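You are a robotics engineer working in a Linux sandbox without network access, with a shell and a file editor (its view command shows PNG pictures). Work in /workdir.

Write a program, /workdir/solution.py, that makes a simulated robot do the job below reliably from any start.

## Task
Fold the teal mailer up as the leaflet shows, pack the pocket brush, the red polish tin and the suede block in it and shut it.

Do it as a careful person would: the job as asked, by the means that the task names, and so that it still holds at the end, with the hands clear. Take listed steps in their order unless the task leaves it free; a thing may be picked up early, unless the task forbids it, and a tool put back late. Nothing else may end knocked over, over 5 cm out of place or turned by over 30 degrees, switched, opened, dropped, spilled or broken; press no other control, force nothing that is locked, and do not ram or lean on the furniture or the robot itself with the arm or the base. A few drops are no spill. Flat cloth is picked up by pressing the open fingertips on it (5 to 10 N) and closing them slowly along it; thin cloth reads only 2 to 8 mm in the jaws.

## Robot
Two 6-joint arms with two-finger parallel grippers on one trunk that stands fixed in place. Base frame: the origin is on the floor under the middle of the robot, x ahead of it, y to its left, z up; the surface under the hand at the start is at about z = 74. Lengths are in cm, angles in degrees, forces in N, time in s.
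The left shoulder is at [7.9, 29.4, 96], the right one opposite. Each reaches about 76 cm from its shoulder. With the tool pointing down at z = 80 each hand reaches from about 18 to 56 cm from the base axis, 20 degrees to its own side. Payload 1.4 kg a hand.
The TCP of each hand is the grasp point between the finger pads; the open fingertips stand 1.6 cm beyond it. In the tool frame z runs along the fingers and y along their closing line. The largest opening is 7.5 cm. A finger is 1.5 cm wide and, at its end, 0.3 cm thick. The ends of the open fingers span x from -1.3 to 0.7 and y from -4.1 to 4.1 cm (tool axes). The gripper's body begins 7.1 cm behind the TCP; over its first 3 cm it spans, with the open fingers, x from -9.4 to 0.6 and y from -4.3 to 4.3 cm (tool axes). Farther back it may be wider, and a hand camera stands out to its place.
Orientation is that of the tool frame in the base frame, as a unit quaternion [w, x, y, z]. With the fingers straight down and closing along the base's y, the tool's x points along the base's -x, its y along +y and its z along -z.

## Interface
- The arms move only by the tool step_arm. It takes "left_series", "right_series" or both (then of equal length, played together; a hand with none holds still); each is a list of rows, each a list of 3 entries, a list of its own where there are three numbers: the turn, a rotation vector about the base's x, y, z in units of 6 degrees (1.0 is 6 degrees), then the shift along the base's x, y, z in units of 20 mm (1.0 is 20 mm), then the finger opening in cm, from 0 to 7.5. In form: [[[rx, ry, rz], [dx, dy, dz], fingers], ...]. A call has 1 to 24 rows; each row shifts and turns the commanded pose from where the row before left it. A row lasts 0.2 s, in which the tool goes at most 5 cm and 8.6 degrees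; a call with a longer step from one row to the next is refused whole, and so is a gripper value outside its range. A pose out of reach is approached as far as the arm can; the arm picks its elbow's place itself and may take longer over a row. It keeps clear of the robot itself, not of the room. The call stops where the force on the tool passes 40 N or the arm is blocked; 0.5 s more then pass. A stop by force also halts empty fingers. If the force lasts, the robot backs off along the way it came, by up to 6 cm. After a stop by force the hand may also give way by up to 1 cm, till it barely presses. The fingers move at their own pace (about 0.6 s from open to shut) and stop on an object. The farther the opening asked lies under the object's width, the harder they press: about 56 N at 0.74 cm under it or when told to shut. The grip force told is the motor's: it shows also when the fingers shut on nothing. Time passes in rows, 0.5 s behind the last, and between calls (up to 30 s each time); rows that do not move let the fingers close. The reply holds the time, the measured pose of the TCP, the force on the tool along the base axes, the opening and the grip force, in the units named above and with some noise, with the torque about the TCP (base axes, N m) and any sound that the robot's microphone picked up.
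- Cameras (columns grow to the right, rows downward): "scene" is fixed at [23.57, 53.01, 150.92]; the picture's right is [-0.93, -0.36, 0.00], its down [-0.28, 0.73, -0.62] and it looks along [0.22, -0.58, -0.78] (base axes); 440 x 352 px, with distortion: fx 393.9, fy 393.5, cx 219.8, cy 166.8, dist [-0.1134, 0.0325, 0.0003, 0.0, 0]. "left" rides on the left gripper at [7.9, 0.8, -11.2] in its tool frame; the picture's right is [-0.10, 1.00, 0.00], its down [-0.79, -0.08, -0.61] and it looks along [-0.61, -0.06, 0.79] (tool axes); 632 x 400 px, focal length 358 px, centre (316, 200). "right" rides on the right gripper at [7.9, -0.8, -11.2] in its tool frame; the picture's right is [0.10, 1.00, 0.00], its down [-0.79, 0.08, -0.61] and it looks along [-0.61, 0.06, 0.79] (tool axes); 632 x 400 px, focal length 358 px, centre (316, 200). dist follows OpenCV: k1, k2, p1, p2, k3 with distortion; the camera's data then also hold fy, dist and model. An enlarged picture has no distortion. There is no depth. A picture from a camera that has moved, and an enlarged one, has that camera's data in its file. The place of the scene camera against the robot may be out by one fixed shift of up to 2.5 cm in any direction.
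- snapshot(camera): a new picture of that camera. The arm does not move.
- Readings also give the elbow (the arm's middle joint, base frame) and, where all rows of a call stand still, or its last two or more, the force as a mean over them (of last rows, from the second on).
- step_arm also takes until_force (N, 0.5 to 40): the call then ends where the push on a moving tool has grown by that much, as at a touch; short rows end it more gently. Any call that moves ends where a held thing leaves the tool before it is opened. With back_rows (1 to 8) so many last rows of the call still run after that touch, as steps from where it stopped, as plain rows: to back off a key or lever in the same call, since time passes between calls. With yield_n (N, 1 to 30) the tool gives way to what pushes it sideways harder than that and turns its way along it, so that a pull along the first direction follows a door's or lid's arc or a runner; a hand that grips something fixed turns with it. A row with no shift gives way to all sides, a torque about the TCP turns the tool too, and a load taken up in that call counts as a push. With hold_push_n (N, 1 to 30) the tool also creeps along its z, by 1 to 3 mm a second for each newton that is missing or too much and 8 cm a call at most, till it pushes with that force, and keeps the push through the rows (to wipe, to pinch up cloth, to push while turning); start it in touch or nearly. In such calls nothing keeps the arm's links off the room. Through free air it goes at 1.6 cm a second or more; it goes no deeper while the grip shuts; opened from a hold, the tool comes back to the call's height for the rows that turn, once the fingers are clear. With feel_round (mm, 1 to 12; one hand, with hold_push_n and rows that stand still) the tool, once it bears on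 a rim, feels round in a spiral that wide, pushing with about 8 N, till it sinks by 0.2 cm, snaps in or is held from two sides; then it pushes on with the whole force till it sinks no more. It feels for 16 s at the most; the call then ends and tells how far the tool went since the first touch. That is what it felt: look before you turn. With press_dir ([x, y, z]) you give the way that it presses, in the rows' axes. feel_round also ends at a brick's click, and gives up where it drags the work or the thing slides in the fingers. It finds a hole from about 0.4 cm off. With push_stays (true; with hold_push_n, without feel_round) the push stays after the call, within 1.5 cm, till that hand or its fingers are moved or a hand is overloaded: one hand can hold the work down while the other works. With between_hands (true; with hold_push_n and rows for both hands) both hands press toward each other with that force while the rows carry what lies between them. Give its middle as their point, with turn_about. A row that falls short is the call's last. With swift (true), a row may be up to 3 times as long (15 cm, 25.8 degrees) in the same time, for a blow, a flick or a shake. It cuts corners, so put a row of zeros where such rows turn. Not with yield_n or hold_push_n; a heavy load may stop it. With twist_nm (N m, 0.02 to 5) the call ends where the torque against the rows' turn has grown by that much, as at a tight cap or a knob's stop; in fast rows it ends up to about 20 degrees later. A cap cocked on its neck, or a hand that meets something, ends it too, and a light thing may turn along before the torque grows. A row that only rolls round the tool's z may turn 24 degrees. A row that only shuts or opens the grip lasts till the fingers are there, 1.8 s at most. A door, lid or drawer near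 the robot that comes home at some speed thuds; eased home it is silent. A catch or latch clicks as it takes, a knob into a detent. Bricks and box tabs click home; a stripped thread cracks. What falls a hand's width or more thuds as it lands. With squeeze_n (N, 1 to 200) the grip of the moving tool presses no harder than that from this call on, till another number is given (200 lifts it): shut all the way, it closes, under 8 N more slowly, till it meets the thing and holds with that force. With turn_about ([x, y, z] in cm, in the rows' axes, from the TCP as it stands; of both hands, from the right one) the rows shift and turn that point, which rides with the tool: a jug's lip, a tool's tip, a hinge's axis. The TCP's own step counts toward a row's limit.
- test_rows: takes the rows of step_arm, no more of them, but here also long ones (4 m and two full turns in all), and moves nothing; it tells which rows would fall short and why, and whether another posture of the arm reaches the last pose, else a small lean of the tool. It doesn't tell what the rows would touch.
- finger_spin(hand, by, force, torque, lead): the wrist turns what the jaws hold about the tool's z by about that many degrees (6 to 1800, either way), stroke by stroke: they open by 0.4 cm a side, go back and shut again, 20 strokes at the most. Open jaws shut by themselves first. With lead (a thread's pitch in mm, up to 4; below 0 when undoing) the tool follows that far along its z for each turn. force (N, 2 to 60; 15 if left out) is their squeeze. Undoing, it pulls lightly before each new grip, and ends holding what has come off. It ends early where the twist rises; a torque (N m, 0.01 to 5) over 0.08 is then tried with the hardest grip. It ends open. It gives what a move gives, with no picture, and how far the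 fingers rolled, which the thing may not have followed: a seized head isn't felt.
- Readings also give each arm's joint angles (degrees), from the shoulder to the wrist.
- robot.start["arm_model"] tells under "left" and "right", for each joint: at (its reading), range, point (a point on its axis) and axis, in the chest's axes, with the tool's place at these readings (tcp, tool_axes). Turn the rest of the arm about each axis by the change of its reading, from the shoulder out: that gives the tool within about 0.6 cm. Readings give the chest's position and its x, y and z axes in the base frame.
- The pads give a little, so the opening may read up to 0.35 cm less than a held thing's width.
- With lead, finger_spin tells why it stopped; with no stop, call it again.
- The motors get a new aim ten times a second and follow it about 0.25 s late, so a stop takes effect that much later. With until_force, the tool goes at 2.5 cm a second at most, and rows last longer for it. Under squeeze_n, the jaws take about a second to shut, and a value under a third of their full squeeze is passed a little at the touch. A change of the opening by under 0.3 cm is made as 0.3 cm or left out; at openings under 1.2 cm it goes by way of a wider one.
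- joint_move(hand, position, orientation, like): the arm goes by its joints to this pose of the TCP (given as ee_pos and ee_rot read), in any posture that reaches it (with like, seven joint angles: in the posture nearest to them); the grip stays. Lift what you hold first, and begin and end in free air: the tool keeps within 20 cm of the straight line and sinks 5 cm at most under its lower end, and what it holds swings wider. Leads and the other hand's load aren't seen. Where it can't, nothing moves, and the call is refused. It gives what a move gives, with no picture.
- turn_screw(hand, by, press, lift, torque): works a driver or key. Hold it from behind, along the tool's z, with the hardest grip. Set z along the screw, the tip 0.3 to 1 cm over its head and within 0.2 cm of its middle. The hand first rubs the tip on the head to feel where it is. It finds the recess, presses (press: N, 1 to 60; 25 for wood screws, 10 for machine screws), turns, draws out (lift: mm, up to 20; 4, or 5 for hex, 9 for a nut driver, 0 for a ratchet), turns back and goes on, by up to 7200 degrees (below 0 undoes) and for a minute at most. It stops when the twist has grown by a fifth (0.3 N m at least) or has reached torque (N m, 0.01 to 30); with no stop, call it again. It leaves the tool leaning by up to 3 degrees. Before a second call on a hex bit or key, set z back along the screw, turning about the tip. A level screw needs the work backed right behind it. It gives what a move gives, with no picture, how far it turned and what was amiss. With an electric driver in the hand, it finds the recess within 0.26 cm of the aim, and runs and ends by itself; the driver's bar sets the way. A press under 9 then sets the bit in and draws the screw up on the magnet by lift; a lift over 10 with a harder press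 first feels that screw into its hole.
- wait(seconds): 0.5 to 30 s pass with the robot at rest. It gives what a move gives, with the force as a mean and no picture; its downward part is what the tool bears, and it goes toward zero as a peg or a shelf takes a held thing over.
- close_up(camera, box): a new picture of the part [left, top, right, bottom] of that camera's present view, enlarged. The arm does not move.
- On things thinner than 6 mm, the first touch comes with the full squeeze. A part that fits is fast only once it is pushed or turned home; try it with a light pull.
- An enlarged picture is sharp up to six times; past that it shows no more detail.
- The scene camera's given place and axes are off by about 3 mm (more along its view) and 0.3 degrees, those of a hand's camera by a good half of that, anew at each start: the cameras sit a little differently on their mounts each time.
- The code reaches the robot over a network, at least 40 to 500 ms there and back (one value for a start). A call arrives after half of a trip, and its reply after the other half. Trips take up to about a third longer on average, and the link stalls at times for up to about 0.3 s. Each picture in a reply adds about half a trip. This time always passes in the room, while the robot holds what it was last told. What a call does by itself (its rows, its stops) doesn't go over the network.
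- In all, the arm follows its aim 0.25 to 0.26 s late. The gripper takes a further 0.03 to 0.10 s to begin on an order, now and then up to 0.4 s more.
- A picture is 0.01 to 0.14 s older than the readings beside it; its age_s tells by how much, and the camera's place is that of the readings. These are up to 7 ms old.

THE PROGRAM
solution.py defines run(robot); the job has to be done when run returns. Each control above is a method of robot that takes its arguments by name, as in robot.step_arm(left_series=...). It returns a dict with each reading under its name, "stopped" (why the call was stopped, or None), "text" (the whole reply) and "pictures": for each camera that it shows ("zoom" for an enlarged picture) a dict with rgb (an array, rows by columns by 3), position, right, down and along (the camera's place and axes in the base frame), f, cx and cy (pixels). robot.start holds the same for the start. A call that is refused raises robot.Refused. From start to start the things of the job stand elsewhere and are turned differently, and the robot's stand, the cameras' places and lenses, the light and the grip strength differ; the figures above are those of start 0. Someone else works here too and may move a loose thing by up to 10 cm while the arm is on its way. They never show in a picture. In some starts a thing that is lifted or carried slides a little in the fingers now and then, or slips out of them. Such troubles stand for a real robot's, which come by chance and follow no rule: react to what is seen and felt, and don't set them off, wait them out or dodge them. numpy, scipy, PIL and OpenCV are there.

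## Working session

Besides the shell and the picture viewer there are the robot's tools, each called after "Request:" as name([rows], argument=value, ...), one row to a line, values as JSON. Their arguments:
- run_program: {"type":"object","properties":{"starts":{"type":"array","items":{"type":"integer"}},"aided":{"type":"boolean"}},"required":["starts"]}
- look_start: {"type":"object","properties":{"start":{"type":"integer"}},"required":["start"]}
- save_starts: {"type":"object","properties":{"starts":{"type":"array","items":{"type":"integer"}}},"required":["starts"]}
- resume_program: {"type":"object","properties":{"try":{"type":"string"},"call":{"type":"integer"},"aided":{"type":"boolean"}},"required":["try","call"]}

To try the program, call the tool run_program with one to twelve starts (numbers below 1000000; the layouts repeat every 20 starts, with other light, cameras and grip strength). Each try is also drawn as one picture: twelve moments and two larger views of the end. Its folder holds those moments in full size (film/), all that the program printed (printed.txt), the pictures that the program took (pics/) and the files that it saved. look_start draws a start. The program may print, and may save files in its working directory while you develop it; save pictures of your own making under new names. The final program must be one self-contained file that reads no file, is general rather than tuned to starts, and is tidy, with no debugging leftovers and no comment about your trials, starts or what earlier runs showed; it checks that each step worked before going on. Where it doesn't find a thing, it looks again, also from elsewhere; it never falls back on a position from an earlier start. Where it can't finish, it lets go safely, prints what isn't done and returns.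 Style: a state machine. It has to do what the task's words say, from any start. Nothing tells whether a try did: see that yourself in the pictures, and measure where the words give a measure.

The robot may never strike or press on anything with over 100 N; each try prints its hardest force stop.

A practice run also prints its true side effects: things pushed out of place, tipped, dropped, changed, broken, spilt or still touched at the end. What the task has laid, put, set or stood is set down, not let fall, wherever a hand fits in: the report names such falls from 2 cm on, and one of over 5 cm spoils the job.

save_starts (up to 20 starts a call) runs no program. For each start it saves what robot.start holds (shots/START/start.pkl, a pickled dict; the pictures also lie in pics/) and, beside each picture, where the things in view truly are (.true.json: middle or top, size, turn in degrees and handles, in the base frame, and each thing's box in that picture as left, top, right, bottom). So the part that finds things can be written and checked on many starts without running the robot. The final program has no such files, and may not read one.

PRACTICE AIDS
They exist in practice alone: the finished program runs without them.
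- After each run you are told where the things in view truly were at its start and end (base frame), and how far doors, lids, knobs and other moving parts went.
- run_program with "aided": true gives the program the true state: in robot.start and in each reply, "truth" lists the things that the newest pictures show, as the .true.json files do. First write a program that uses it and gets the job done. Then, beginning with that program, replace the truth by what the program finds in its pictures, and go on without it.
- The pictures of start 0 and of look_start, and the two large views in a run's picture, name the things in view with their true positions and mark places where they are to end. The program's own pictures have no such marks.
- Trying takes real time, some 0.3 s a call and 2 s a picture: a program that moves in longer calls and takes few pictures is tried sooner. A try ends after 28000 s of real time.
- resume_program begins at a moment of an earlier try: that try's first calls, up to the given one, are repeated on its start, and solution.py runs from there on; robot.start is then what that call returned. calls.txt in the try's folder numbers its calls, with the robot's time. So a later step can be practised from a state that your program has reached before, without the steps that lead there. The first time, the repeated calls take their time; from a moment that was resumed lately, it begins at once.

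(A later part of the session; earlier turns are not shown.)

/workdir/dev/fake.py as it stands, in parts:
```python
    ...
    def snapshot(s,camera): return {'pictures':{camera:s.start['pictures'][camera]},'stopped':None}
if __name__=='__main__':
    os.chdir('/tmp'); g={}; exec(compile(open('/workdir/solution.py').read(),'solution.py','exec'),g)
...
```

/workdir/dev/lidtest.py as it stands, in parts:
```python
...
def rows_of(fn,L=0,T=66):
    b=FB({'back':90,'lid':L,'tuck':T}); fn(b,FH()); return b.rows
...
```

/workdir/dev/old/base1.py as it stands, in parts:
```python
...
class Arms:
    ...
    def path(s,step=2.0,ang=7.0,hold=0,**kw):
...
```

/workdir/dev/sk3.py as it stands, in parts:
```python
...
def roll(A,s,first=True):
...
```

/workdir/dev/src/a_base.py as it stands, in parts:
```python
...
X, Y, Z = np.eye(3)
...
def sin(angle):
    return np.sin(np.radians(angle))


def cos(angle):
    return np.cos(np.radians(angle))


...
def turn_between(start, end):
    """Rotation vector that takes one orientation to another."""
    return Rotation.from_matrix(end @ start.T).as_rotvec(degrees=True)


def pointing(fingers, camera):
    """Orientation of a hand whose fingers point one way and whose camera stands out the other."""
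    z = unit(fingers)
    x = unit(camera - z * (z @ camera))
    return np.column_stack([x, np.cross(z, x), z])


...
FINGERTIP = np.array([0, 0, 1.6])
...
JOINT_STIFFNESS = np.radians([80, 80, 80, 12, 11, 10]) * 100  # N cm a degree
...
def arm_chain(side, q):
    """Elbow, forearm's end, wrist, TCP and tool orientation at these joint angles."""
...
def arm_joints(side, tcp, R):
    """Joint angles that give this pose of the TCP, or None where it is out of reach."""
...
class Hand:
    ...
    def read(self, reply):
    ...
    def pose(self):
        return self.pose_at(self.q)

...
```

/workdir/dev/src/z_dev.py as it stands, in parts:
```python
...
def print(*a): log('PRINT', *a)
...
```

```bash
cd /workdir; cat dev/lid2d.py; ls dev
```

```text
import numpy as np, math
from math import sin as S, cos as C, radians as Rd, hypot
def seg(p,q,r,s):
    best=None
    for a,(b,c),flip in ((p,(r,s),0),(q,(r,s),0),(r,(p,q),1),(s,(p,q),1)):
        dx,dz=c[0]-b[0],c[1]-b[1]; t=max(0,min(1,((a[0]-b[0])*dx+(a[1]-b[1])*dz)/(dx*dx+dz*dz)))
        x,z=b[0]+t*dx,b[1]+t*dz; d=hypot(a[0]-x,a[1]-z)
        if best is None or d<best[0]: best=(d,a,(x,z)) if not flip else (d,(x,z),a)
    return best  # dist, point on first, point on second
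def sim(rows,ex=0,ez=0,L=0,T=66,ML=13,MT=12,mu=.6,W=1.3,Lmax=0,show=False,eg=0):
    """rows: (a,z,rise,gap,pa,pz,tag)"""
    L=float(L);T=float(T);X=0.; hx,hz=rows[0][0]+ex,rows[0][1]+ez; gap=rows[0][3]; aimg=gap
    fr={}; fL=fT=fX=fh=0.; Lrest=0.6*max(0,Lmax-13); Trest=58.; kT=MT/75; fT=-kT*(T-Trest); N=130; prev=rows[0]; tip=0; out=[]; reach=0; maxreach=0
    old={}; entry=None
    for row in rows:
        if abs(row[3]-aimg)>=.2: aimg=row[3] if abs(row[3]-aimg)>=.3 else aimg+math.copysign(.3,row[3]-aimg)
        for i in range(N):
            u=(i+1)/N; ca,cz,rise,_,pa,pz=[prev[k]+(row[k]-prev[k])*u for k in range(6)]; ca+=ex; cz+=ez
            gap+=max(-1.2/N,min(1.2/N,aimg-gap))
            ph=Rd(rise+2.8*(hx-ca-pa/1.6)); ac=(C(ph),S(ph)); up=(-S(ph),C(ph)); g=(gap+eg)/2+.15
            H=(4.85+X,5.27); A=(H[0]-9.39*S(Rd(L)),H[1]+9.39*C(Rd(L))); E=(A[0]-4.67*S(Rd(L+T)),A[1]+4.67*C(Rd(L+T)))
            if entry is None and E[1]<5.4: entry=E[0]-X+4.7
            QL=QT=QX=Fx=Fz=0.; mom=0; Nz=W
            bodies=[]
            for sg in (1,-1):
                p=(hx+sg*g*ac[0]-.05*up[0],hz+sg*g*ac[1]-.05*up[1]); bodies.append((sg,p,(p[0]+7*up[0],p[1]+7*up[1]),.23,mu))
            bodies.append((0,(X-4.85,5.16),(X-4.85,0),.16,.3))
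            for sg,p,q,rad,m in bodies:
                for k,(r,s) in enumerate(((H,A),(A,E))):
                    d,c1,c2=seg(p,q,r,s); key=(sg,k)
                    if d>=rad: fr[key]=0; continue
                    n=((c2[0]-c1[0])/d,(c2[1]-c1[1])/d); Nn=60*(rad-d); t=(-n[1],n[0])
                    dL,dT,dX,dhx,dhz=old.get('v',(0,)*5)
                    v=(dX-(c2[1]-H[1])*dL-k*(c2[1]-A[1])*dT-(dhx if sg else dX), (c2[0]-H[0])*dL+k*(c2[0]-A[0])*dT-(dhz if sg else 0))
                    f=fr.get(key,0)-40*(v[0]*t[0]+v[1]*t[1]); f=max(-m*Nn,min(m*Nn,f)); fr[key]=f
                    F=(Nn*n[0]+f*t[0],Nn*n[1]+f*t[1])
                    QL+=(c2[0]-H[0])*F[1]-(c2[1]-H[1])*F[0]; QT+=k*((c2[0]-A[0])*F[1]-(c2[1]-A[1])*F[0])
                    if sg: QX+=F[0]; Fx-=F[0]; Fz-=F[1]; Nz-=F[1]; mom+=(c2[0]-X)*F[1]-c2[1]*F[0]
                    if sg==-1 and k: reach=hypot(c2[0]-A[0],c2[1]-A[1]); maxreach=max(maxreach,reach)
            Lmax=max(Lmax,L); kL=ML/max(13,.4*Lmax+7.8); Lrest=.6*max(0,Lmax-13); Trest=max(Trest,T-75)
            def dry(q,f): return 0 if abs(q)<f else q-math.copysign(f,q)
            dL=dry(QL-kL*(L-Lrest)-60*max(0,L-91),1.2)/9000; dT=dry(QT-kT*(T-Trest),1.3)/2200; dX=dry(QX,.5*max(Nz,0))/200
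            dhx=dry(Fx+pa+1.6*(ca-hx),.25)/200; dhz=(Fz+pz+8*(cz-hz))/200
            L+=math.degrees(dL); T+=math.degrees(dT); X+=dX; hx+=dhx; hz+=dhz; old['v']=(dL,dT,dX,dhx,dhz)
            if Nz>.1: tip=max(tip,abs(mom/Nz))
            else: tip=99
        prev=row
        if show and row[6]: print(row[6],'L%.0f T%.0f X%.1f e[%.1f %.1f] F[%.1f %.1f] reach%.1f g%.1f zmp%.1f'%(L,T,X,hx-ca,hz-cz,-Fx,-Fz,reach,gap,tip))
    return dict(L=L,T=T,X=X,tip=tip,reach=maxreach,ok=L>80 and E[0]>X-4.85,entry=entry,Tmax=Trest+75)
b.sh
blank.py
cal1.py
cal2.py
cal3.py
cal4.py
calfit.pkl
collect.py
d.sh
dry.py
ed.py
fake.py
k.py
kin.py
kin0.py
lib.py
lid2d.py
lidtest.py
load.py
model.py
mont.py
mount.py
off.py
old
overlay.py
reach.py
search.py
shape.py
show.py
sk2.py
sk3.py
sk4.py
skills.py
src
sum.sh
tips.py
top.py
tr.sh
v.sh
x.sh
```

```bash
cd /workdir; which gcc cc g++ clang tcc; python3 -c "import numba" 2>&1 | tail -1; cat dev/lidtest.py | head -30; for s in 35 37 39 42 46 47 48 50 51; do grep -E "fold_tuck" runs/092_start$s/trace.txt | grep -oE " T=[0-9]+" | tr -d '\n'; echo " <- $s"; done
```

```text
ModuleNotFoundError: No module named 'numba'
exec(open('/workdir/dev/lib.py').read())
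import importlib.util as iu; sp=iu.spec_from_file_location('l','/workdir/dev/lid2d.py'); l2=iu.module_from_spec(sp); sp.loader.exec_module(l2)
class FH: side=1; pose=goal=(np.zeros(3),None); finger=0
class FB:
    def __init__(s,m): s.mailer=Mailer(m); s.rows=[]; s.cur=None; s.k=0
    def expect(s,f): s.mailer=s.mailer.but(f)
    def add(s,p,R,o,f,tag): 
        y=R[:,1]*np.sign(R[0,1]); s.rows.append((p[0],p[2],bearing([y[0],y[2]]),o,f[0],f[2],tag))
    def fly(s,h,p,R,o):
        if s.cur: s.go(h,Stop(s.cur[0]+4*Z,push=NO_PUSH),Stop(p+4*Z,R,o),PAUSE,PAUSE,PAUSE,Stop(p),pace=1); return
        s.cur=[p,R,o,NO_PUSH]; s.add(*s.cur,'')
    def go(s,h,*stops,pace=2,**kw):
        s.k+=1
        for j,st in enumerate(stops):
            new=[a if b is None else b for a,b in zip(s.cur,st)]; tw=turn_between(s.cur[1],new[1])
            n=max(1,int(np.ceil(max(np.linalg.norm(new[0]-s.cur[0])/min(pace,.7),np.linalg.norm(tw)/6,np.linalg.norm(new[3]-s.cur[3])/3)-.05)))
            for i in range(1,n+1):
                u=i/n; s.add(s.cur[0]+(new[0]-s.cur[0])*u,turn(tw*u)@s.cur[1],new[2],s.cur[3]+(new[3]-s.cur[3])*u,'%d.%d'%(s.k,j) if i==n else '')
            s.cur=new
        s.rows+= [s.rows[-1][:6]+('',)]*2
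def rows_of(fn,L=0,T=66):
    b=FB({'back':90,'lid':L,'tuck':T}); fn(b,FH()); return b.rows
def grid(fn,L=0,T=66,e=.5,**kw):
    rows=rows_of(fn,L,T)
    for ez in (e,0,-e):
        print(' | '.join('%s L%3.0f X%4.1f r%.1f in%4.1f z%3.0f'%('ok' if r['ok'] else '--',r['L'],r['X'],r['reach'],r['entry'] or -9,r['tip']) for r in (l2.sim(rows,ex,ez,L=L,T=T,**kw) for ex in (-e,0,e))))
 T=5 T=14 T=16 T=19 T=28 T=79 T=96 T=114 T=125 T=63 <- 35
 T=5 T=17 T=21 T=23 T=26 T=28 T=30 T=37 T=17 T=26 T=30 T=34 T=38 T=72 T=105 T=123 T=133 T=69 <- 37
 T=5 T=15 T=19 T=21 T=24 T=27 T=28 T=35 T=15 T=23 T=26 T=32 T=38 T=44 T=56 T=112 T=125 T=133 T=69 <- 39
 T=6 T=16 T=18 T=21 T=24 T=26 T=32 T=14 T=23 T=27 T=32 T=34 T=62 T=104 T=125 T=129 T=53 <- 42
 T=4 T=14 T=18 T=20 T=24 T=26 T=14 T=22 T=26 T=30 T=33 T=56 T=100 T=127 T=129 T=67 <- 46
 T=5 T=16 T=19 T=21 T=24 T=26 T=27 T=18 T=12 T=22 T=25 T=30 T=34 T=85 T=104 T=119 T=130 T=66 <- 47
 T=6 T=15 T=19 T=22 T=24 T=26 T=29 T=34 T=15 T=24 T=27 T=32 T=35 T=71 T=104 T=122 T=133 T=68 <- 48
 T=5 T=14 T=17 T=20 T=28 T=30 T=14 T=24 T=26 T=33 T=37 T=75 T=101 T=113 T=127 T=64 <- 50
 T=5 T=17 T=19 T=22 T=24 T=27 T=29 T=31 T=14 T=24 T=26 T=31 T=33 T=49 T=68 T=106 T=122 T=131 T=67 <- 51which: no gcc in (/usr/local/sbin:/usr/local/bin:/usr/sbin:/usr/bin:/sbin:/bin)
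which: no cc in (/usr/local/sbin:/usr/local/bin:/usr/sbin:/usr/bin:/sbin:/bin)
which: no g++ in (/usr/local/sbin:/usr/local/bin:/usr/sbin:/usr/bin:/sbin:/bin)
which: no clang in (/usr/local/sbin:/usr/local/bin:/usr/sbin:/usr/bin:/sbin:/bin)
which: no tcc in (/usr/local/sbin:/usr/local/bin:/usr/sbin:/usr/bin:/sbin:/bin)
```

```bash
cd /workdir && cat > dev/lidv.py <<'E'
"""Vectorised 2D model of the lid being shut by one hand. rows: (n_rows, 6, batch): a, z, rise, gap, push a, push z."""
import numpy as np, pickle, os
R_=np.pi/180
if not os.path.exists('/workdir/dev/lidC.pkl'):
    G={}; exec(open('/workdir/dev/src/a_base.py').read(),G); globals().update({k:G[k] for k in ('arm_chain','arm_joints','pointing','JOINT_STIFFNESS','FINGERTIP','turn_between','Y')})
    Cs=[]
    for rise in np.arange(-30,71,10):
        f=np.array([np.sin(rise*R_),0,-np.cos(rise*R_)]); R=pointing(f*np.cos(20*R_)-Y*np.sin(20*R_),Y)
        q=arm_joints(1,np.array([43,0,85.])-R@FINGERTIP,R)
        def P(q):
            *_,t,R2=arm_chain(1,q); p=t+R2@FINGERTIP; return np.array([p[0],p[2],-turn_between(R,R2)[1]*R_])
        J=np.array([P(q+.01*s)-P(q) for s in np.eye(6)]).T/(.01*R_); Cs.append(J@np.diag(R_/JOINT_STIFFNESS)@J.T); print(rise,q.round(),Cs[-1][:2,:2].round(2).ravel())
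    pickle.dump(np.array(Cs),open('/workdir/dev/lidC.pkl','wb'))
CS=pickle.load(open('/workdir/dev/lidC.pkl','rb')).reshape(11,9)
F4=np.float32
def foot(px,pz,ax,az,dx,dz,ln):
    t=np.clip((px-ax)*dx+(pz-az)*dz,0,ln); return ax+t*dx,az+t*dz
def sim(rows,D,N=90,show=None):
    rows=rows.astype(F4); D={k:np.asarray(v,F4) for k,v in D.items()}; B=rows.shape[2]; z=lambda:np.zeros(B,F4)
    L=D['L']+z(); T=D['T']+z(); X=z(); Zb=z()-D['W']/120; ph=z(); u=np.zeros((3,B),F4); gap=rows[0,3].copy(); aim=gap.copy()
    Lmax=D['Lmax']+z(); Lrest=.63*np.maximum(0,Lmax-13); Trest=D['T']-6+z(); kT=D['MT']/72; fr={}; prev=rows[0]
    dL,dT,dX,dZ,dph=z(),z(),z(),z(),z(); oh=None; mu=D['mu']
    M=dict(entry=z()+9,tilt=z(),wall=z()+9,Tmax=z(),reach=z(),force=z(),X=z(),low=z()+9); entered=np.zeros(B,bool)
    for ri,row in enumerate(rows):
        d=row[3]-aim; aim=np.where(abs(d)>=.3,row[3],np.where(abs(d)>=.2,aim+np.sign(d)*.3,aim)).astype(F4)
        k=np.clip((row[2]+30)/10,0,9.999); i0=k.astype(int); w=(k-i0)[:,None]; C=((CS[i0]*(1-w)+CS[i0+1]*w).T*D['soft']).astype(F4)
        for i in range(N):
            s=(i+1)/N; c=prev+(row-prev)*F4(s); gap+=np.clip(aim-gap,-1.6/N,1.6/N)
            hx=c[0]+D['ex']+u[0]; hz=c[1]+D['ez']+u[1]; th=(c[2]+D['er'])*F4(R_)+u[2]; cs,sn=np.cos(th),np.sin(th); g=(gap+D['eg'])/2+F4(.15)
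            cp,sp=np.cos(ph),np.sin(ph)
            Hx=X+4.85*cp-5.27*sp; Hz=Zb+4.85*sp+5.27*cp; a1=L*F4(R_)+ph; a2=a1+T*F4(R_)
            l=(-np.sin(a1),np.cos(a1)); t=(-np.sin(a2),np.cos(a2)); Ax=Hx+9.39*l[0]; Az=Hz+9.39*l[1]; Ex=Ax+4.67*t[0]; Ez=Az+4.67*t[1]
            Wx=X-4.85*cp-5.1*sp; Wz=Zb-4.85*sp+5.1*cp
            QL,QT,QX,QZ,Qp,Fx,Fz,Fm=z(),z(),z(),z()-D['W'],z(),z(),z(),z()
            tips={sg:(hx+sg*g*cs+.05*sn,hz+sg*g*sn-.05*cs) for sg in (1,-1)}
            if oh is None: oh=tips
            cons=[]
            for sg,(px,pz) in tips.items():
                fx,fz=-sn+sg*.03*cs,cs+sg*.03*sn
                cons.append((sg,0,px,pz,*foot(px,pz,Hx,Hz,*l,9.39))); cons.append((sg,1,px,pz,*foot(px,pz,Ax,Az,*t,4.67)))
                cons.append((sg,0,*foot(Ax,Az,px,pz,fx,fz,7),Ax,Az))
                if sg<0: cons.append((sg,1,*foot(Ex,Ez,px,pz,fx,fz,7),Ex,Ez))
            cons.append((0,1,Wx,Wz,*foot(Wx,Wz,Ax,Az,*t,4.67))); cons.append((0,1,*foot(Ex,Ez,Wx,Wz,sp,-cp,5),Ex,Ez))
            for j,(sg,k,x1,z1,x2,z2) in enumerate(cons):
                nx,nz=x2-x1,z2-z1; dd=np.sqrt(nx*nx+nz*nz)+F4(1e-6); Nn=np.maximum(0,F4(.25 if sg else .18)-dd)*50
                if not Nn.any(): fr[j]=0; continue
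                nx/=dd; nz/=dd; rx,rz=x2-Hx,z2-Hz; vx=-rz*dL; vz=rx*dL
                if k: qx,qz=x2-Ax,z2-Az; vx-=qz*dT; vz+=qx*dT
                if sg: bx,bz=x2-X,z2-Zb; vx+=dX-bz*dph-(tips[sg][0]-oh[sg][0]); vz+=dZ+bx*dph-(tips[sg][1]-oh[sg][1])
                m=(mu if sg else F4(.3))*Nn; f=fr[j]=np.clip(fr.get(j,0)-30*(vz*nx-vx*nz),-m,m); fx=Nn*nx-f*nz; fz=Nn*nz+f*nx
                QL+=rx*fz-rz*fx
                if k: QT+=qx*fz-qz*fx
                if sg: QX+=fx; QZ+=fz; Qp+=bx*fz-bz*fx; Fx-=fx; Fz-=fz; Fm-=(x1-hx)*fz-(z1-hz)*fx
                if sg<0 and k: M['reach']=np.maximum(M['reach'],np.where((Nn>.5)&(L>D['L']+10)&~entered,np.hypot(qx,qz),0))
            oh=tips; Nt=z()
            for e in (4.85,-4.85):
                n=np.maximum(0,-(Zb+e*sp))*60; QZ+=n; Qp+=e*cp*n; Nt+=n
            f=fr['t']=np.clip(fr.get('t',0)-40*dX,-D['mut']*Nt,D['mut']*Nt); QX+=f
            Lmax=np.maximum(Lmax,L); span=np.maximum(13,.37*Lmax+8.2); Lrest=np.clip(Lrest,L-span,L+span); Trest=np.maximum(Trest,T-72)
            q=QL-D['ML']/span*(L-Lrest)-20*np.maximum(0,L-91); fl=1.2+D['rub']*(L>30); dL=(q-np.clip(q,-fl,fl))/8000
            q=QT-kT*(T-Trest); dT=(q-np.clip(q,-1.2,1.2))/1600
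            dX=QX/220; dZ=QZ/330; dph=Qp/26000
            L+=dL/F4(R_); T+=dT/F4(R_); X+=dX; Zb+=dZ; ph+=dph
            Fx+=c[4]; Fz+=c[5]
            for a in range(3): u[a]+=(C[3*a]*Fx+C[3*a+1]*Fz+C[3*a+2]*Fm-u[a])*F4(.016)
            if i%6==0:
                new=~entered&(Ez<Wz+.25); M['entry']=np.where(new,Ex-Wx-.16,M['entry']); entered|=new
                M['tilt']=np.maximum(M['tilt'],abs(ph)/F4(R_)); M['Tmax']=np.maximum(M['Tmax'],T); M['X']=np.maximum(M['X'],abs(X)); M['low']=np.minimum(M['low'],Ez)
                px,pz=tips[-1]; M['wall']=np.minimum(M['wall'],np.hypot(px-Wx,np.maximum(0,pz-Wz))); M['force']=np.maximum(M['force'],np.hypot(Fx-c[4],Fz-c[5]))
        prev=row
        if show is not None: b=show; print(ri,'L%.0f T%.0f X%.1f tilt%.0f pose[%.1f %.1f] e[%.1f %.1f] F[%.1f %.1f] g%.1f'%(L[b],T[b],X[b],ph[b]/R_,hx[b],hz[b],u[0,b],u[1,b],c[4,b]-Fx[b],c[5,b]-Fz[b],gap[b]))
    M['entry']=np.where(entered,M['entry'],-3); M.update(L=L,T=T,inside=(Ex>Wx)&(Ez<Wz-.5),Ez=Ez); return M
NOM=dict(L=0,T=66,Lmax=0,ex=0,ez=0,eg=0,er=0,ML=13,MT=12,mu=.6,mut=.5,W=1.3,rub=0,soft=1)
def draw(n,seed,retry=False,s=1.):
    r=np.random.default_rng(seed); U=lambda a,b:(a+b)/2+s*(b-a)*((r.permutation(n)+r.random(n))/n-.5)
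    D=dict(L=U(-3,6),T=U(52,70),Lmax=np.zeros(n),ex=U(-.8,.8),ez=U(-.7,.6),eg=U(-.2,.2),er=U(-5,5),ML=U(10,18),MT=U(9.5,16),mu=U(.45,.8),mut=U(.3,.6),W=U(1,1.6),rub=U(0,3),soft=U(.85,1.15))
    if retry: D.update(L=U(48,56),T=U(50,68),Lmax=np.zeros(n)+85)
    return D
E
cat > /tmp/t1.py <<'E'
exec(open('/workdir/dev/lidtest.py').read())
import sys,time; sys.path.insert(0,'/workdir/dev'); import lidv
def rows6(L,T):
    r=rows_of(shut_lid,L,T); return np.array([x[:6] for x in r],float),[x[6] for x in r]
r,tags=rows6(2,52); print(len(r),[(i,t) for i,t in enumerate(tags) if t])
r=r[5:46]
D={**lidv.NOM,'T':53,'ez':-.4,'ex':0}
lidv.sim(r[:,:,None],D,show=0)
r,tags=rows6(2,64); r=r[5:46]; D=lidv.draw(400,0); t0=time.time(); M=lidv.sim(np.repeat(r[:,:,None],400,2),D); print(time.time()-t0, M['inside'].mean(), np.percentile(M['entry'],[5,25,50,75]), np.percentile(M['tilt'],[50,75,95]))
for k in D: print(k,'%.2f'%np.corrcoef(D[k],M['inside'])[0,1],end=' ') if D[k].std() else 0
E
python3 /tmp/t1.py
```

```text
Traceback (most recent call last):
  File "/tmp/t1.py", line 2, in <module>
    import sys,time; sys.path.insert(0,'/workdir/dev'); import lidv
                                                        ^^^^^^^^^^^
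  File "/workdir/dev/lidv.py", line 12, in <module>
    J=np.array([P(q+.01*s)-P(q) for s in np.eye(6)]).T/(.01*R_); Cs.append(J@np.diag(R_/JOINT_STIFFNESS)@J.T); print(rise,q.round(),Cs[-1][:2,:2].round(2).ravel())
                  ~^~~~~~
TypeError: unsupported operand type(s) for +: 'NoneType' and 'float'
```

```bash
cd /workdir && sed -i 's/q=arm_joints(1,np.array(\[43,0,85.\])-R@FINGERTIP,R)/q=arm_joints(1,np.array([43,0,85.])-R@FINGERTIP,R); q=last if q is None else q; last=q/' dev/lidv.py && python3 /tmp/t1.py
```

```text
Traceback (most recent call last):
  File "/tmp/t1.py", line 2, in <module>
    import sys,time; sys.path.insert(0,'/workdir/dev'); import lidv
                                                        ^^^^^^^^^^^
  File "/workdir/dev/lidv.py", line 9, in <module>
    q=arm_joints(1,np.array([43,0,85.])-R@FINGERTIP,R); q=last if q is None else q; last=q
                                                          ^^^^
NameError: name 'last' is not defined. Did you mean: 'list'?
```

```bash
cd /workdir && sed -i 's/for rise in np.arange(-30,71,10):/for rise in np.maximum(np.arange(-30,71,10),-10):/' dev/lidv.py && python3 /tmp/t1.py
```

```text
-10 [ 35.  54.  52.  70.  68. -53.] [0.68 0.06 0.06 0.35]
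-10 [ 35.  54.  52.  70.  68. -53.] [0.68 0.06 0.06 0.35]
-10 [ 35.  54.  52.  70.  68. -53.] [0.68 0.06 0.06 0.35]
0 [ 37.  43.  71.  54.  74. -51.] [0.69 0.17 0.17 0.36]
10 [ 40.  35.  86.  39.  81. -51.] [0.66 0.26 0.26 0.41]
20 [ 42.  29.  98.  25.  88. -51.] [0.6  0.32 0.32 0.48]
30 [ 45.  25. 109.  11.  95. -52.] [0.52 0.36 0.36 0.55]
40 [ 48.  24. 118.  -4. 103. -54.] [0.42 0.36 0.36 0.61]
50 [ 51.  24. 126. -20. 110. -58.] [0.33 0.33 0.33 0.66]
60 [ 53.  28. 132. -38. 117. -63.] [0.26 0.27 0.27 0.68]
70 [ 55.  36. 135. -59. 122. -71.] [0.2  0.21 0.21 0.67]
87 [(7, '1.0'), (12, '2.0'), (15, '2.1'), (16, '2.2'), (19, '2.3'), (21, '2.4'), (24, '2.5'), (26, '2.6'), (28, '2.7'), (30, '2.8'), (31, '2.9'), (36, '3.0'), (37, '3.1'), (45, '4.0'), (46, '4.1'), (47, '4.2'), (52, '5.0'), (56, '6.0'), (57, '6.1'), (59, '6.2'), (60, '6.3'), (62, '6.4'), (63, '6.5'), (67, '7.0'), (68, '7.1'), (69, '7.2'), (74, '8.0'), (84, '8.1')]
0 L0 T53 X0.0 tilt0 pose[4.4 17.7] e[0.0 0.0] F[0.0 0.0] g3.5
1 L0 T53 X-0.0 tilt-0 pose[4.5 17.1] e[0.0 0.0] F[-0.1 -0.6] g3.5
2 L1 T53 X-0.0 tilt-0 pose[4.7 16.8] e[0.2 0.3] F[-0.1 -1.2] g3.5
3 L1 T53 X-0.0 tilt-0 pose[4.7 16.7] e[0.2 0.3] F[-0.1 -0.8] g3.5
4 L1 T53 X-0.0 tilt-0 pose[4.7 16.7] e[0.2 0.3] F[-0.1 -0.8] g3.5
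5 L3 T58 X0.0 tilt-0 pose[4.7 16.4] e[0.4 0.6] F[0.1 -2.6] g4.0
6 L3 T67 X0.0 tilt-0 pose[4.5 16.1] e[0.3 0.8] F[0.4 -4.0] g4.0
7 L4 T78 X0.0 tilt-0 pose[4.3 15.6] e[0.2 0.9] F[0.7 -4.9] g4.0
8 L4 T91 X0.0 tilt-1 pose[3.7 14.9] e[-0.1 0.8] F[1.0 -5.8] g2.8
9 L6 T103 X0.0 tilt-1 pose[3.5 14.3] e[-0.1 0.7] F[1.0 -6.7] g2.8
10 L9 T115 X0.0 tilt-1 pose[3.1 13.7] e[-0.2 0.6] F[1.1 -7.7] g2.8
11 L11 T119 X0.0 tilt-1 pose[2.9 13.5] e[-0.5 0.3] F[1.2 -7.1] g2.8
12 L12 T120 X0.0 tilt-0 pose[2.3 13.0] e[-0.6 0.1] F[1.2 -6.0] g2.4
13 L13 T103 X-0.1 tilt0 pose[2.0 11.9] e[-0.4 -0.8] F[-1.6 -1.5] g2.4
14 L13 T84 X-0.2 tilt0 pose[2.0 11.5] e[0.0 -1.0] F[-1.9 -1.8] g2.4
15 L14 T73 X-0.3 tilt1 pose[1.7 11.3] e[0.3 -0.9] F[-2.2 -2.3] g2.4
16 L17 T66 X-0.5 tilt1 pose[1.2 11.1] e[0.4 -0.7] F[-2.4 -2.6] g2.4
17 L20 T63 X-0.6 tilt1 pose[0.9 10.8] e[0.5 -0.6] F[-2.2 -2.7] g2.4
18 L23 T60 X-0.7 tilt0 pose[0.6 10.6] e[0.5 -0.5] F[-2.1 -2.9] g2.4
19 L26 T59 X-0.7 tilt0 pose[0.3 10.4] e[0.5 -0.4] F[-2.0 -3.2] g2.4
20 L30 T58 X-0.7 tilt0 pose[-0.1 9.9] e[0.6 -0.3] F[-1.9 -3.5] g2.8
21 L35 T58 X-0.7 tilt0 pose[-0.5 9.5] e[0.6 -0.1] F[-1.7 -3.9] g2.8
22 L39 T58 X-0.7 tilt0 pose[-0.8 9.0] e[0.6 -0.0] F[-1.5 -4.1] g3.1
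23 L44 T58 X-0.7 tilt0 pose[-1.0 8.5] e[0.6 0.1] F[-1.2 -4.5] g3.1
24 L49 T58 X-0.6 tilt0 pose[-1.2 7.9] e[0.6 0.2] F[-0.8 -4.8] g3.1
25 L55 T57 X-0.6 tilt0 pose[-1.5 7.4] e[0.5 0.3] F[-0.3 -5.1] g3.1
26 L60 T57 X-0.6 tilt0 pose[-1.7 7.1] e[0.3 -0.0] F[-0.3 -4.2] g3.1
27 L63 T57 X-0.6 tilt0 pose[-1.9 6.8] e[0.1 -0.3] F[-0.3 -3.9] g3.1
28 L66 T57 X-0.6 tilt0 pose[-2.0 6.6] e[-0.1 -0.5] F[-0.4 -3.5] g3.1
29 L69 T57 X-0.6 tilt-0 pose[-2.2 6.2] e[-0.2 -0.6] F[0.5 -4.2] g3.5
30 L73 T57 X-0.6 tilt-0 pose[-2.3 5.8] e[-0.3 -0.6] F[0.7 -4.3] g3.5
31 L78 T57 X-0.6 tilt-0 pose[-2.4 5.4] e[-0.3 -0.6] F[0.8 -4.2] g3.5
32 L81 T57 X-0.6 tilt-0 pose[-2.5 5.2] e[-0.4 -0.8] F[0.4 -3.4] g3.5
33 L83 T57 X-0.6 tilt0 pose[-2.6 5.0] e[-0.5 -1.0] F[0.2 -3.2] g3.5
34 L84 T57 X-0.6 tilt0 pose[-2.6 4.9] e[-0.5 -1.1] F[0.0 -3.0] g3.5
35 L84 T57 X-0.6 tilt-0 pose[-3.2 4.7] e[-0.9 -1.4] F[0.9 -2.5] g5.0
36 L83 T57 X-0.6 tilt-0 pose[-3.3 5.0] e[-0.8 -1.2] F[0.7 -2.1] g5.0
37 L82 T57 X-0.6 tilt-0 pose[-3.4 5.3] e[-0.7 -1.0] F[0.6 -1.9] g5.0
38 L81 T57 X-0.6 tilt-0 pose[-3.4 5.7] e[-0.5 -0.8] F[0.5 -1.8] g5.0
39 L79 T57 X-0.6 tilt-0 pose[-3.5 6.0] e[-0.4 -0.5] F[0.4 -1.8] g5.0
40 L76 T54 X-0.6 tilt-0 pose[-3.4 6.5] e[-0.1 -0.1] F[0.4 -2.2] g5.0
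1.6926982402801514 0.0425 [-3. -3. -3. -3.] [ 1.28  4.78 12.58]
L 0.03 T -0.10 ex -0.02 ez 0.15 eg 0.06 er 0.12 ML -0.13 MT 0.02 mu -0.13 mut 0.03 W -0.00 rub 0.01 soft -0.09 
```

```bash
cd /workdir && python3 - <<'E'
s=open('dev/lidv.py').read()
s=s.replace("""cons.append((sg,0,px,pz,*foot(px,pz,Hx,Hz,*l,9.39))); cons.append((sg,1,px,pz,*foot(px,pz,Ax,Az,*t,4.67)))
                cons.append((sg,0,*foot(Ax,Az,px,pz,fx,fz,7),Ax,Az))
                if sg<0: cons.append((sg,1,*foot(Ex,Ez,px,pz,fx,fz,7),Ex,Ez))""",
"""cons.append((sg,0,px,pz,*foot(px,pz,Hx,Hz,*l,9.39),(-l[1],l[0]) if sg>0 else None)); cons.append((sg,1,px,pz,*foot(px,pz,Ax,Az,*t,4.67),(-t[1],t[0])))
                cons.append((sg,0,*foot(Ax,Az,px,pz,fx,fz,7),Ax,Az,(-sg*fz,sg*fx)))
                if sg<0: cons.append((sg,1,*foot(Ex,Ez,px,pz,fx,fz,7),Ex,Ez,None))""")
s=s.replace("*foot(Wx,Wz,Ax,Az,*t,4.67))); cons.append((0,1,*foot(Ex,Ez,Wx,Wz,sp,-cp,5),Ex,Ez))","*foot(Wx,Wz,Ax,Az,*t,4.67),None)); cons.append((0,1,*foot(Ex,Ez,Wx,Wz,sp,-cp,5),Ex,Ez,None))")
s=s.replace("for j,(sg,k,x1,z1,x2,z2) in","for j,(sg,k,x1,z1,x2,z2,nin) in")
s=s.replace("+F4(1e-6); Nn=np.maximum(0,F4(.25 if sg else .18)-dd)*50","""+F4(1e-6)
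                if nin: dd=np.where((nx*nin[0]+nz*nin[1]<-.99*dd)&(dd<.3),-dd,dd)
                Nn=np.maximum(0,F4(.25 if sg else .2)-dd)*50""")
open('dev/lidv.py','w').write(s)
E
python3 /tmp/t1.py | awk 'NR>6 && NR<36 || NR>41'
```

```text
5 L3 T58 X0.0 tilt-0 pose[4.7 16.4] e[0.4 0.6] F[0.1 -2.6] g4.0
6 L3 T67 X0.0 tilt-0 pose[4.5 16.1] e[0.3 0.8] F[0.4 -4.0] g4.0
7 L4 T78 X0.0 tilt-0 pose[4.3 15.6] e[0.2 0.9] F[0.7 -4.9] g4.0
8 L4 T91 X0.0 tilt-1 pose[3.7 14.9] e[-0.1 0.8] F[1.0 -5.8] g2.8
9 L6 T103 X0.0 tilt-1 pose[3.5 14.3] e[-0.1 0.7] F[1.0 -6.7] g2.8
10 L9 T115 X0.0 tilt-1 pose[3.1 13.7] e[-0.2 0.6] F[1.1 -7.7] g2.8
11 L11 T119 X0.0 tilt-1 pose[2.9 13.5] e[-0.5 0.3] F[1.2 -7.1] g2.8
12 L12 T120 X0.0 tilt-0 pose[2.3 13.0] e[-0.6 0.1] F[1.2 -6.0] g2.4
13 L15 T132 X0.0 tilt-0 pose[1.9 12.1] e[-0.7 -0.7] F[11.5 -0.4] g2.4
14 L15 T140 X-0.2 tilt0 pose[1.7 11.4] e[-0.4 -1.2] F[8.9 1.0] g2.4
15 L16 T145 X-0.5 tilt1 pose[1.3 10.9] e[-0.2 -1.3] F[7.5 1.8] g2.4
16 L17 T149 X-0.9 tilt2 pose[0.7 10.5] e[-0.1 -1.3] F[5.3 0.5] g2.4
17 L18 T152 X-1.2 tilt3 pose[0.3 10.3] e[-0.0 -1.1] F[-7.1 -3.1] g2.4
18 L20 T151 X-1.4 tilt3 pose[0.1 10.0] e[0.0 -1.1] F[-1.0 -2.1] g2.4
19 L20 T150 X-1.7 tilt3 pose[-0.2 9.7] e[0.1 -1.1] F[1.2 -0.7] g2.4
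20 L22 T126 X-1.9 tilt3 pose[-0.5 9.3] e[0.2 -0.8] F[-3.6 -3.1] g2.8
21 L24 T111 X-2.1 tilt3 pose[-0.7 8.9] e[0.4 -0.7] F[-3.7 -3.5] g2.8
22 L27 T102 X-2.3 tilt3 pose[-1.0 8.4] e[0.4 -0.6] F[-3.8 -3.8] g3.1
23 L31 T97 X-2.4 tilt3 pose[-1.1 8.0] e[0.6 -0.3] F[-3.8 -4.2] g3.1
24 L34 T94 X-2.5 tilt1 pose[-1.2 7.6] e[0.7 -0.1] F[-3.6 -4.5] g3.1
25 L38 T92 X-2.5 tilt0 pose[-1.2 7.2] e[0.8 0.1] F[-2.8 -4.8] g3.1
26 L39 T91 X-2.5 tilt0 pose[-1.2 7.2] e[0.7 0.1] F[-2.2 -3.8] g3.1
27 L39 T90 X-2.5 tilt0 pose[-1.3 7.2] e[0.7 0.1] F[-2.1 -3.8] g3.1
28 L40 T90 X-2.5 tilt0 pose[-1.3 7.2] e[0.7 0.1] F[-2.1 -3.8] g3.1
29 L40 T90 X-2.5 tilt0 pose[-1.3 6.9] e[0.7 0.2] F[-1.6 -4.5] g3.5
30 L40 T89 X-2.5 tilt0 pose[-1.3 6.8] e[0.8 0.4] F[-1.6 -4.8] g3.5
31 L41 T89 X-2.5 tilt-0 pose[-1.2 6.6] e[0.9 0.6] F[-1.7 -5.1] g3.5
32 L41 T89 X-2.5 tilt-0 pose[-1.2 6.6] e[0.9 0.6] F[-1.6 -4.9] g3.5
33 L41 T89 X-2.5 tilt-0 pose[-1.2 6.6] e[0.9 0.6] F[-1.6 -4.9] g3.5
40 L38 T89 X-2.5 tilt0 pose[-2.0 7.4] e[1.3 0.7] F[-1.5 -3.1] g5.0
1.7381319999694824 0.2375 [-3.   -3.   -3.    0.02] [ 3.29  6.3  10.38]
L 0.07 T -0.15 ex -0.08 ez 0.21 eg 0.04 er 0.14 ML -0.24 MT 0.21 mu -0.07 mut 0.27 W 0.03 rub 0.10 soft -0.08 
```

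```bash
cd /workdir && python3 - <<'E'
s=open('dev/lidv.py').read()
s=s.replace("def sim(rows,D,N=90,","def sim(rows,D,N=220,").replace("/8000","/13000").replace("/1600","/2200").replace("dX=QX/220; dZ=QZ/330; dph=Qp/26000","dX=QX/300; dZ=QZ/400; dph=Qp/36000").replace("F4(.016)","F4(.008)").replace("-dd)*50","-dd)*40").replace("-30*(vz","-25*(vz")
open('dev/lidv.py','w').write(s)
E
python3 /tmp/t1.py | awk 'NR>8 && NR<32 || NR>41'; sed -i 's/lidv.draw(400,0)/lidv.draw(400,0,s=.5)/' /tmp/t1.py; python3 /tmp/t1.py | tail -2
```

```text
7 L4 T83 X0.0 tilt-0 pose[4.2 15.4] e[0.1 0.7] F[0.6 -4.3] g4.0
8 L4 T95 X0.0 tilt-0 pose[3.6 14.7] e[-0.2 0.6] F[0.8 -5.2] g2.8
9 L6 T108 X0.0 tilt-0 pose[3.4 14.1] e[-0.2 0.5] F[0.9 -6.1] g2.8
10 L10 T118 X0.0 tilt-1 pose[3.0 13.5] e[-0.4 0.4] F[1.1 -7.2] g2.8
11 L12 T120 X0.0 tilt-1 pose[2.8 13.3] e[-0.6 0.2] F[1.3 -6.6] g2.8
12 L13 T122 X0.0 tilt-0 pose[2.1 12.8] e[-0.8 -0.1] F[0.9 -5.8] g2.4
13 L15 T123 X0.0 tilt-0 pose[1.8 12.5] e[-0.6 -0.2] F[0.9 -5.7] g2.4
14 L19 T123 X0.0 tilt-0 pose[1.3 12.3] e[-0.6 -0.2] F[0.8 -5.4] g2.4
15 L24 T123 X0.0 tilt-0 pose[0.7 11.8] e[-0.7 -0.3] F[1.0 -5.4] g2.4
16 L30 T121 X0.0 tilt-0 pose[0.0 11.4] e[-0.7 -0.4] F[1.1 -5.2] g2.4
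17 L35 T120 X0.0 tilt-0 pose[-0.5 11.0] e[-0.9 -0.5] F[1.6 -5.3] g2.4
18 L39 T119 X0.0 tilt-0 pose[-0.9 10.6] e[-1.0 -0.6] F[1.9 -5.3] g2.4
19 L43 T117 X0.0 tilt-0 pose[-1.3 10.2] e[-1.0 -0.6] F[2.0 -5.2] g2.4
20 L50 T113 X0.1 tilt-0 pose[-1.9 9.3] e[-1.2 -0.9] F[2.1 -4.6] g2.8
21 L56 T111 X0.1 tilt-0 pose[-2.3 8.6] e[-1.2 -1.0] F[2.2 -4.5] g2.8
22 L63 T106 X0.1 tilt-0 pose[-2.7 7.7] e[-1.3 -1.3] F[2.3 -4.0] g3.1
23 L69 T103 X0.1 tilt-0 pose[-2.9 7.0] e[-1.3 -1.3] F[2.4 -3.9] g3.1
24 L75 T99 X0.1 tilt-0 pose[-3.2 6.2] e[-1.3 -1.5] F[2.4 -3.6] g3.1
25 L82 T96 X0.1 tilt-0 pose[-3.3 5.4] e[-1.3 -1.7] F[2.1 -3.2] g3.1
26 L85 T93 X0.1 tilt-0 pose[-3.4 5.1] e[-1.4 -2.0] F[1.6 -2.3] g3.1
27 L86 T92 X0.0 tilt-0 pose[-3.4 5.0] e[-1.4 -2.1] F[1.4 -2.1] g3.1
28 L87 T92 X0.0 tilt-0 pose[-3.4 4.9] e[-1.4 -2.2] F[1.3 -2.0] g3.1
29 L88 T90 X0.0 tilt-0 pose[-3.3 4.7] e[-1.3 -2.1] F[1.2 -2.3] g3.5
40 L91 T87 X0.0 tilt-0 pose[-3.8 5.7] e[-0.5 -0.9] F[0.0 0.0] g5.0
4.0077903270721436 0.6775 [-1.08 -0.36  0.21  0.84] [0.52 0.66 0.95]
L -0.04 T 0.20 ex 0.50 ez -0.27 eg 0.02 er 0.04 ML 0.22 MT -0.37 mu 0.06 mut 0.06 W 0.06 rub 0.12 soft -0.12 
3.7194581031799316 0.87 [-0.3  -0.01  0.24  0.53] [0.49 0.53 0.6 ]
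L -0.09 T 0.18 ex 0.45 ez -0.15 eg 0.07 er 0.02 ML 0.19 MT -0.28 mu 0.09 mut 0.02 W 0.03 rub 0.10 soft -0.18 
```

```bash
cd /workdir && cat > dev/lidopt.py <<'E'
import sys,time,pickle; sys.path.insert(0,'/workdir/dev'); import numpy as np, lidv
np.set_printoptions(precision=1,suppress=True,linewidth=150)
START=np.array([4.6,19.,13]); PER=3
K0=np.array([[4.4,16.2,13,3.9],[3.4,13.9,13,2.8],[1.9,12.4,14,2.2],[.2,11.3,20,2.2],[-1.3,9.8,28,2.2],[-2.2,8.2,35,2.2],[-2.4,7.0,38,2.2]])
END=np.array([[-2.3,7.0,30,5,0,-1],[-2.8,6.7,20,5,0,-2],[-3.3,6.7,10,5,0,-2],[-3.4,6.7,5,5,0,-2]])
def rows(K):
    P=np.vstack([K[0]+[0,2.5,0,0],K]); o=[np.r_[P[0],0,0]]
    for a,b in zip(P,P[1:]):
        for i in range(1,PER+1): r=a+(b-a)*i/PER; r[3]=b[3]; o.append(np.r_[r,0,0])
    return np.vstack(o+[np.r_[K[-1,:3],5,0,0],END])
def costs(M):
    p=lambda v:np.maximum(0,v)
    return (2*~M['inside']+np.minimum(p(1.5-M['entry']),3)**1.5+.1*np.minimum(p(M['tilt']-1.5),10)+.3*np.minimum(p(M['X']-.5),3)+.05*np.minimum(p(M['Tmax']-134),20)
            +.8*p(M['reach']-3.2)+p(.7-M['wall'])+p(2.7-M['low'])*.7+.05*np.minimum(p(M['force']-8),10)+.03*p(70-M['L']))
def evaluate(Ks,D):
    n=len(D['L']); R=np.repeat(np.stack([rows(K) for K in Ks],2),n,2); M=lidv.sim(R,{k:np.tile(v,len(Ks)) for k,v in D.items()},N=200)
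    return np.nan_to_num(costs(M),nan=20).reshape(len(Ks),n),M
if __name__=='__main__':
    seed=int(sys.argv[1]); r=np.random.default_rng(seed); mean=K0.copy(); sd=np.tile([.35,.35,4,.25],(len(K0),1))
    for g in range(int(sys.argv[2])):
        n=r.normal(size=(30,*K0.shape)); n=(n+np.roll(n,1,1)*.7)/1.22; Ks=mean+np.vstack([n,-n])*sd; Ks[0]=mean; Ks[:,:,2]=np.clip(Ks[:,:,2],-8,45); Ks[:,:,3]=np.clip(Ks[:,:,3],1.25,6)
        c,M=evaluate(Ks,lidv.draw(28,seed*1000+g)); c=c.mean(1)+.0006*(np.diff(Ks[:,:,2],2)**2).sum(1)+.01*(np.diff(Ks[:,:,:2],2,1)**2).sum((1,2))
        e=Ks[np.argsort(c)[:12]]; sd=np.maximum(.85*sd+.15*np.sqrt(((e-mean)**2).mean(0)),[.1,.1,1.2,.08]); mean=.3*mean+.7*e.mean(0)
        print(g,'%.2f %.2f in %.2f'%(c[0],c.min(),M['inside'][:28].mean()),flush=True); pickle.dump(mean,open('/tmp/lid%d.pkl'%seed,'wb'))
    print(mean)
E
export OMP_NUM_THREADS=1; (timeout 540 python3 dev/lidopt.py 1 55 > /tmp/o1.txt &  timeout 540 python3 dev/lidopt.py 2 55 > /tmp/o2.txt; wait); for f in /tmp/o1.txt /tmp/o2.txt; do awk 'NR%8==1 || /\[/' $f; done
```

```text
0 5.34 4.73 in 0.29
8 3.34 2.95 in 0.57
16 1.49 1.44 in 0.86
24 1.69 1.36 in 0.86
32 1.48 1.38 in 0.82
40 1.29 1.25 in 0.89
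48 1.17 0.98 in 0.79
[[ 4.  16.  12.1  2.9]
 [ 3.3 14.5 12.7  3.6]
 [ 2.3 12.6 15.2  3.8]
 [ 1.  10.8 21.2  2.8]
 [-1.   8.8 29.3  2.4]
 [-3.2  7.2 38.4  2.1]
 [-4.5  5.2 39.9  1.3]]
0 5.46 4.58 in 0.21
8 3.13 2.50 in 0.68
16 1.82 1.69 in 0.82
24 1.38 1.38 in 0.93
32 1.61 1.36 in 0.86
40 1.47 1.20 in 0.82
48 1.17 1.13 in 0.86
[[ 4.2 15.6 -0.6  3.7]
 [ 3.5 13.2  3.9  4. ]
 [ 2.8 11.6 10.3  3.4]
 [ 1.2 10.6 20.1  2.3]
 [-1.2  9.  30.4  2.2]
 [-3.3  7.  38.   1.9]
 [-4.   5.3 35.   1.4]]
```

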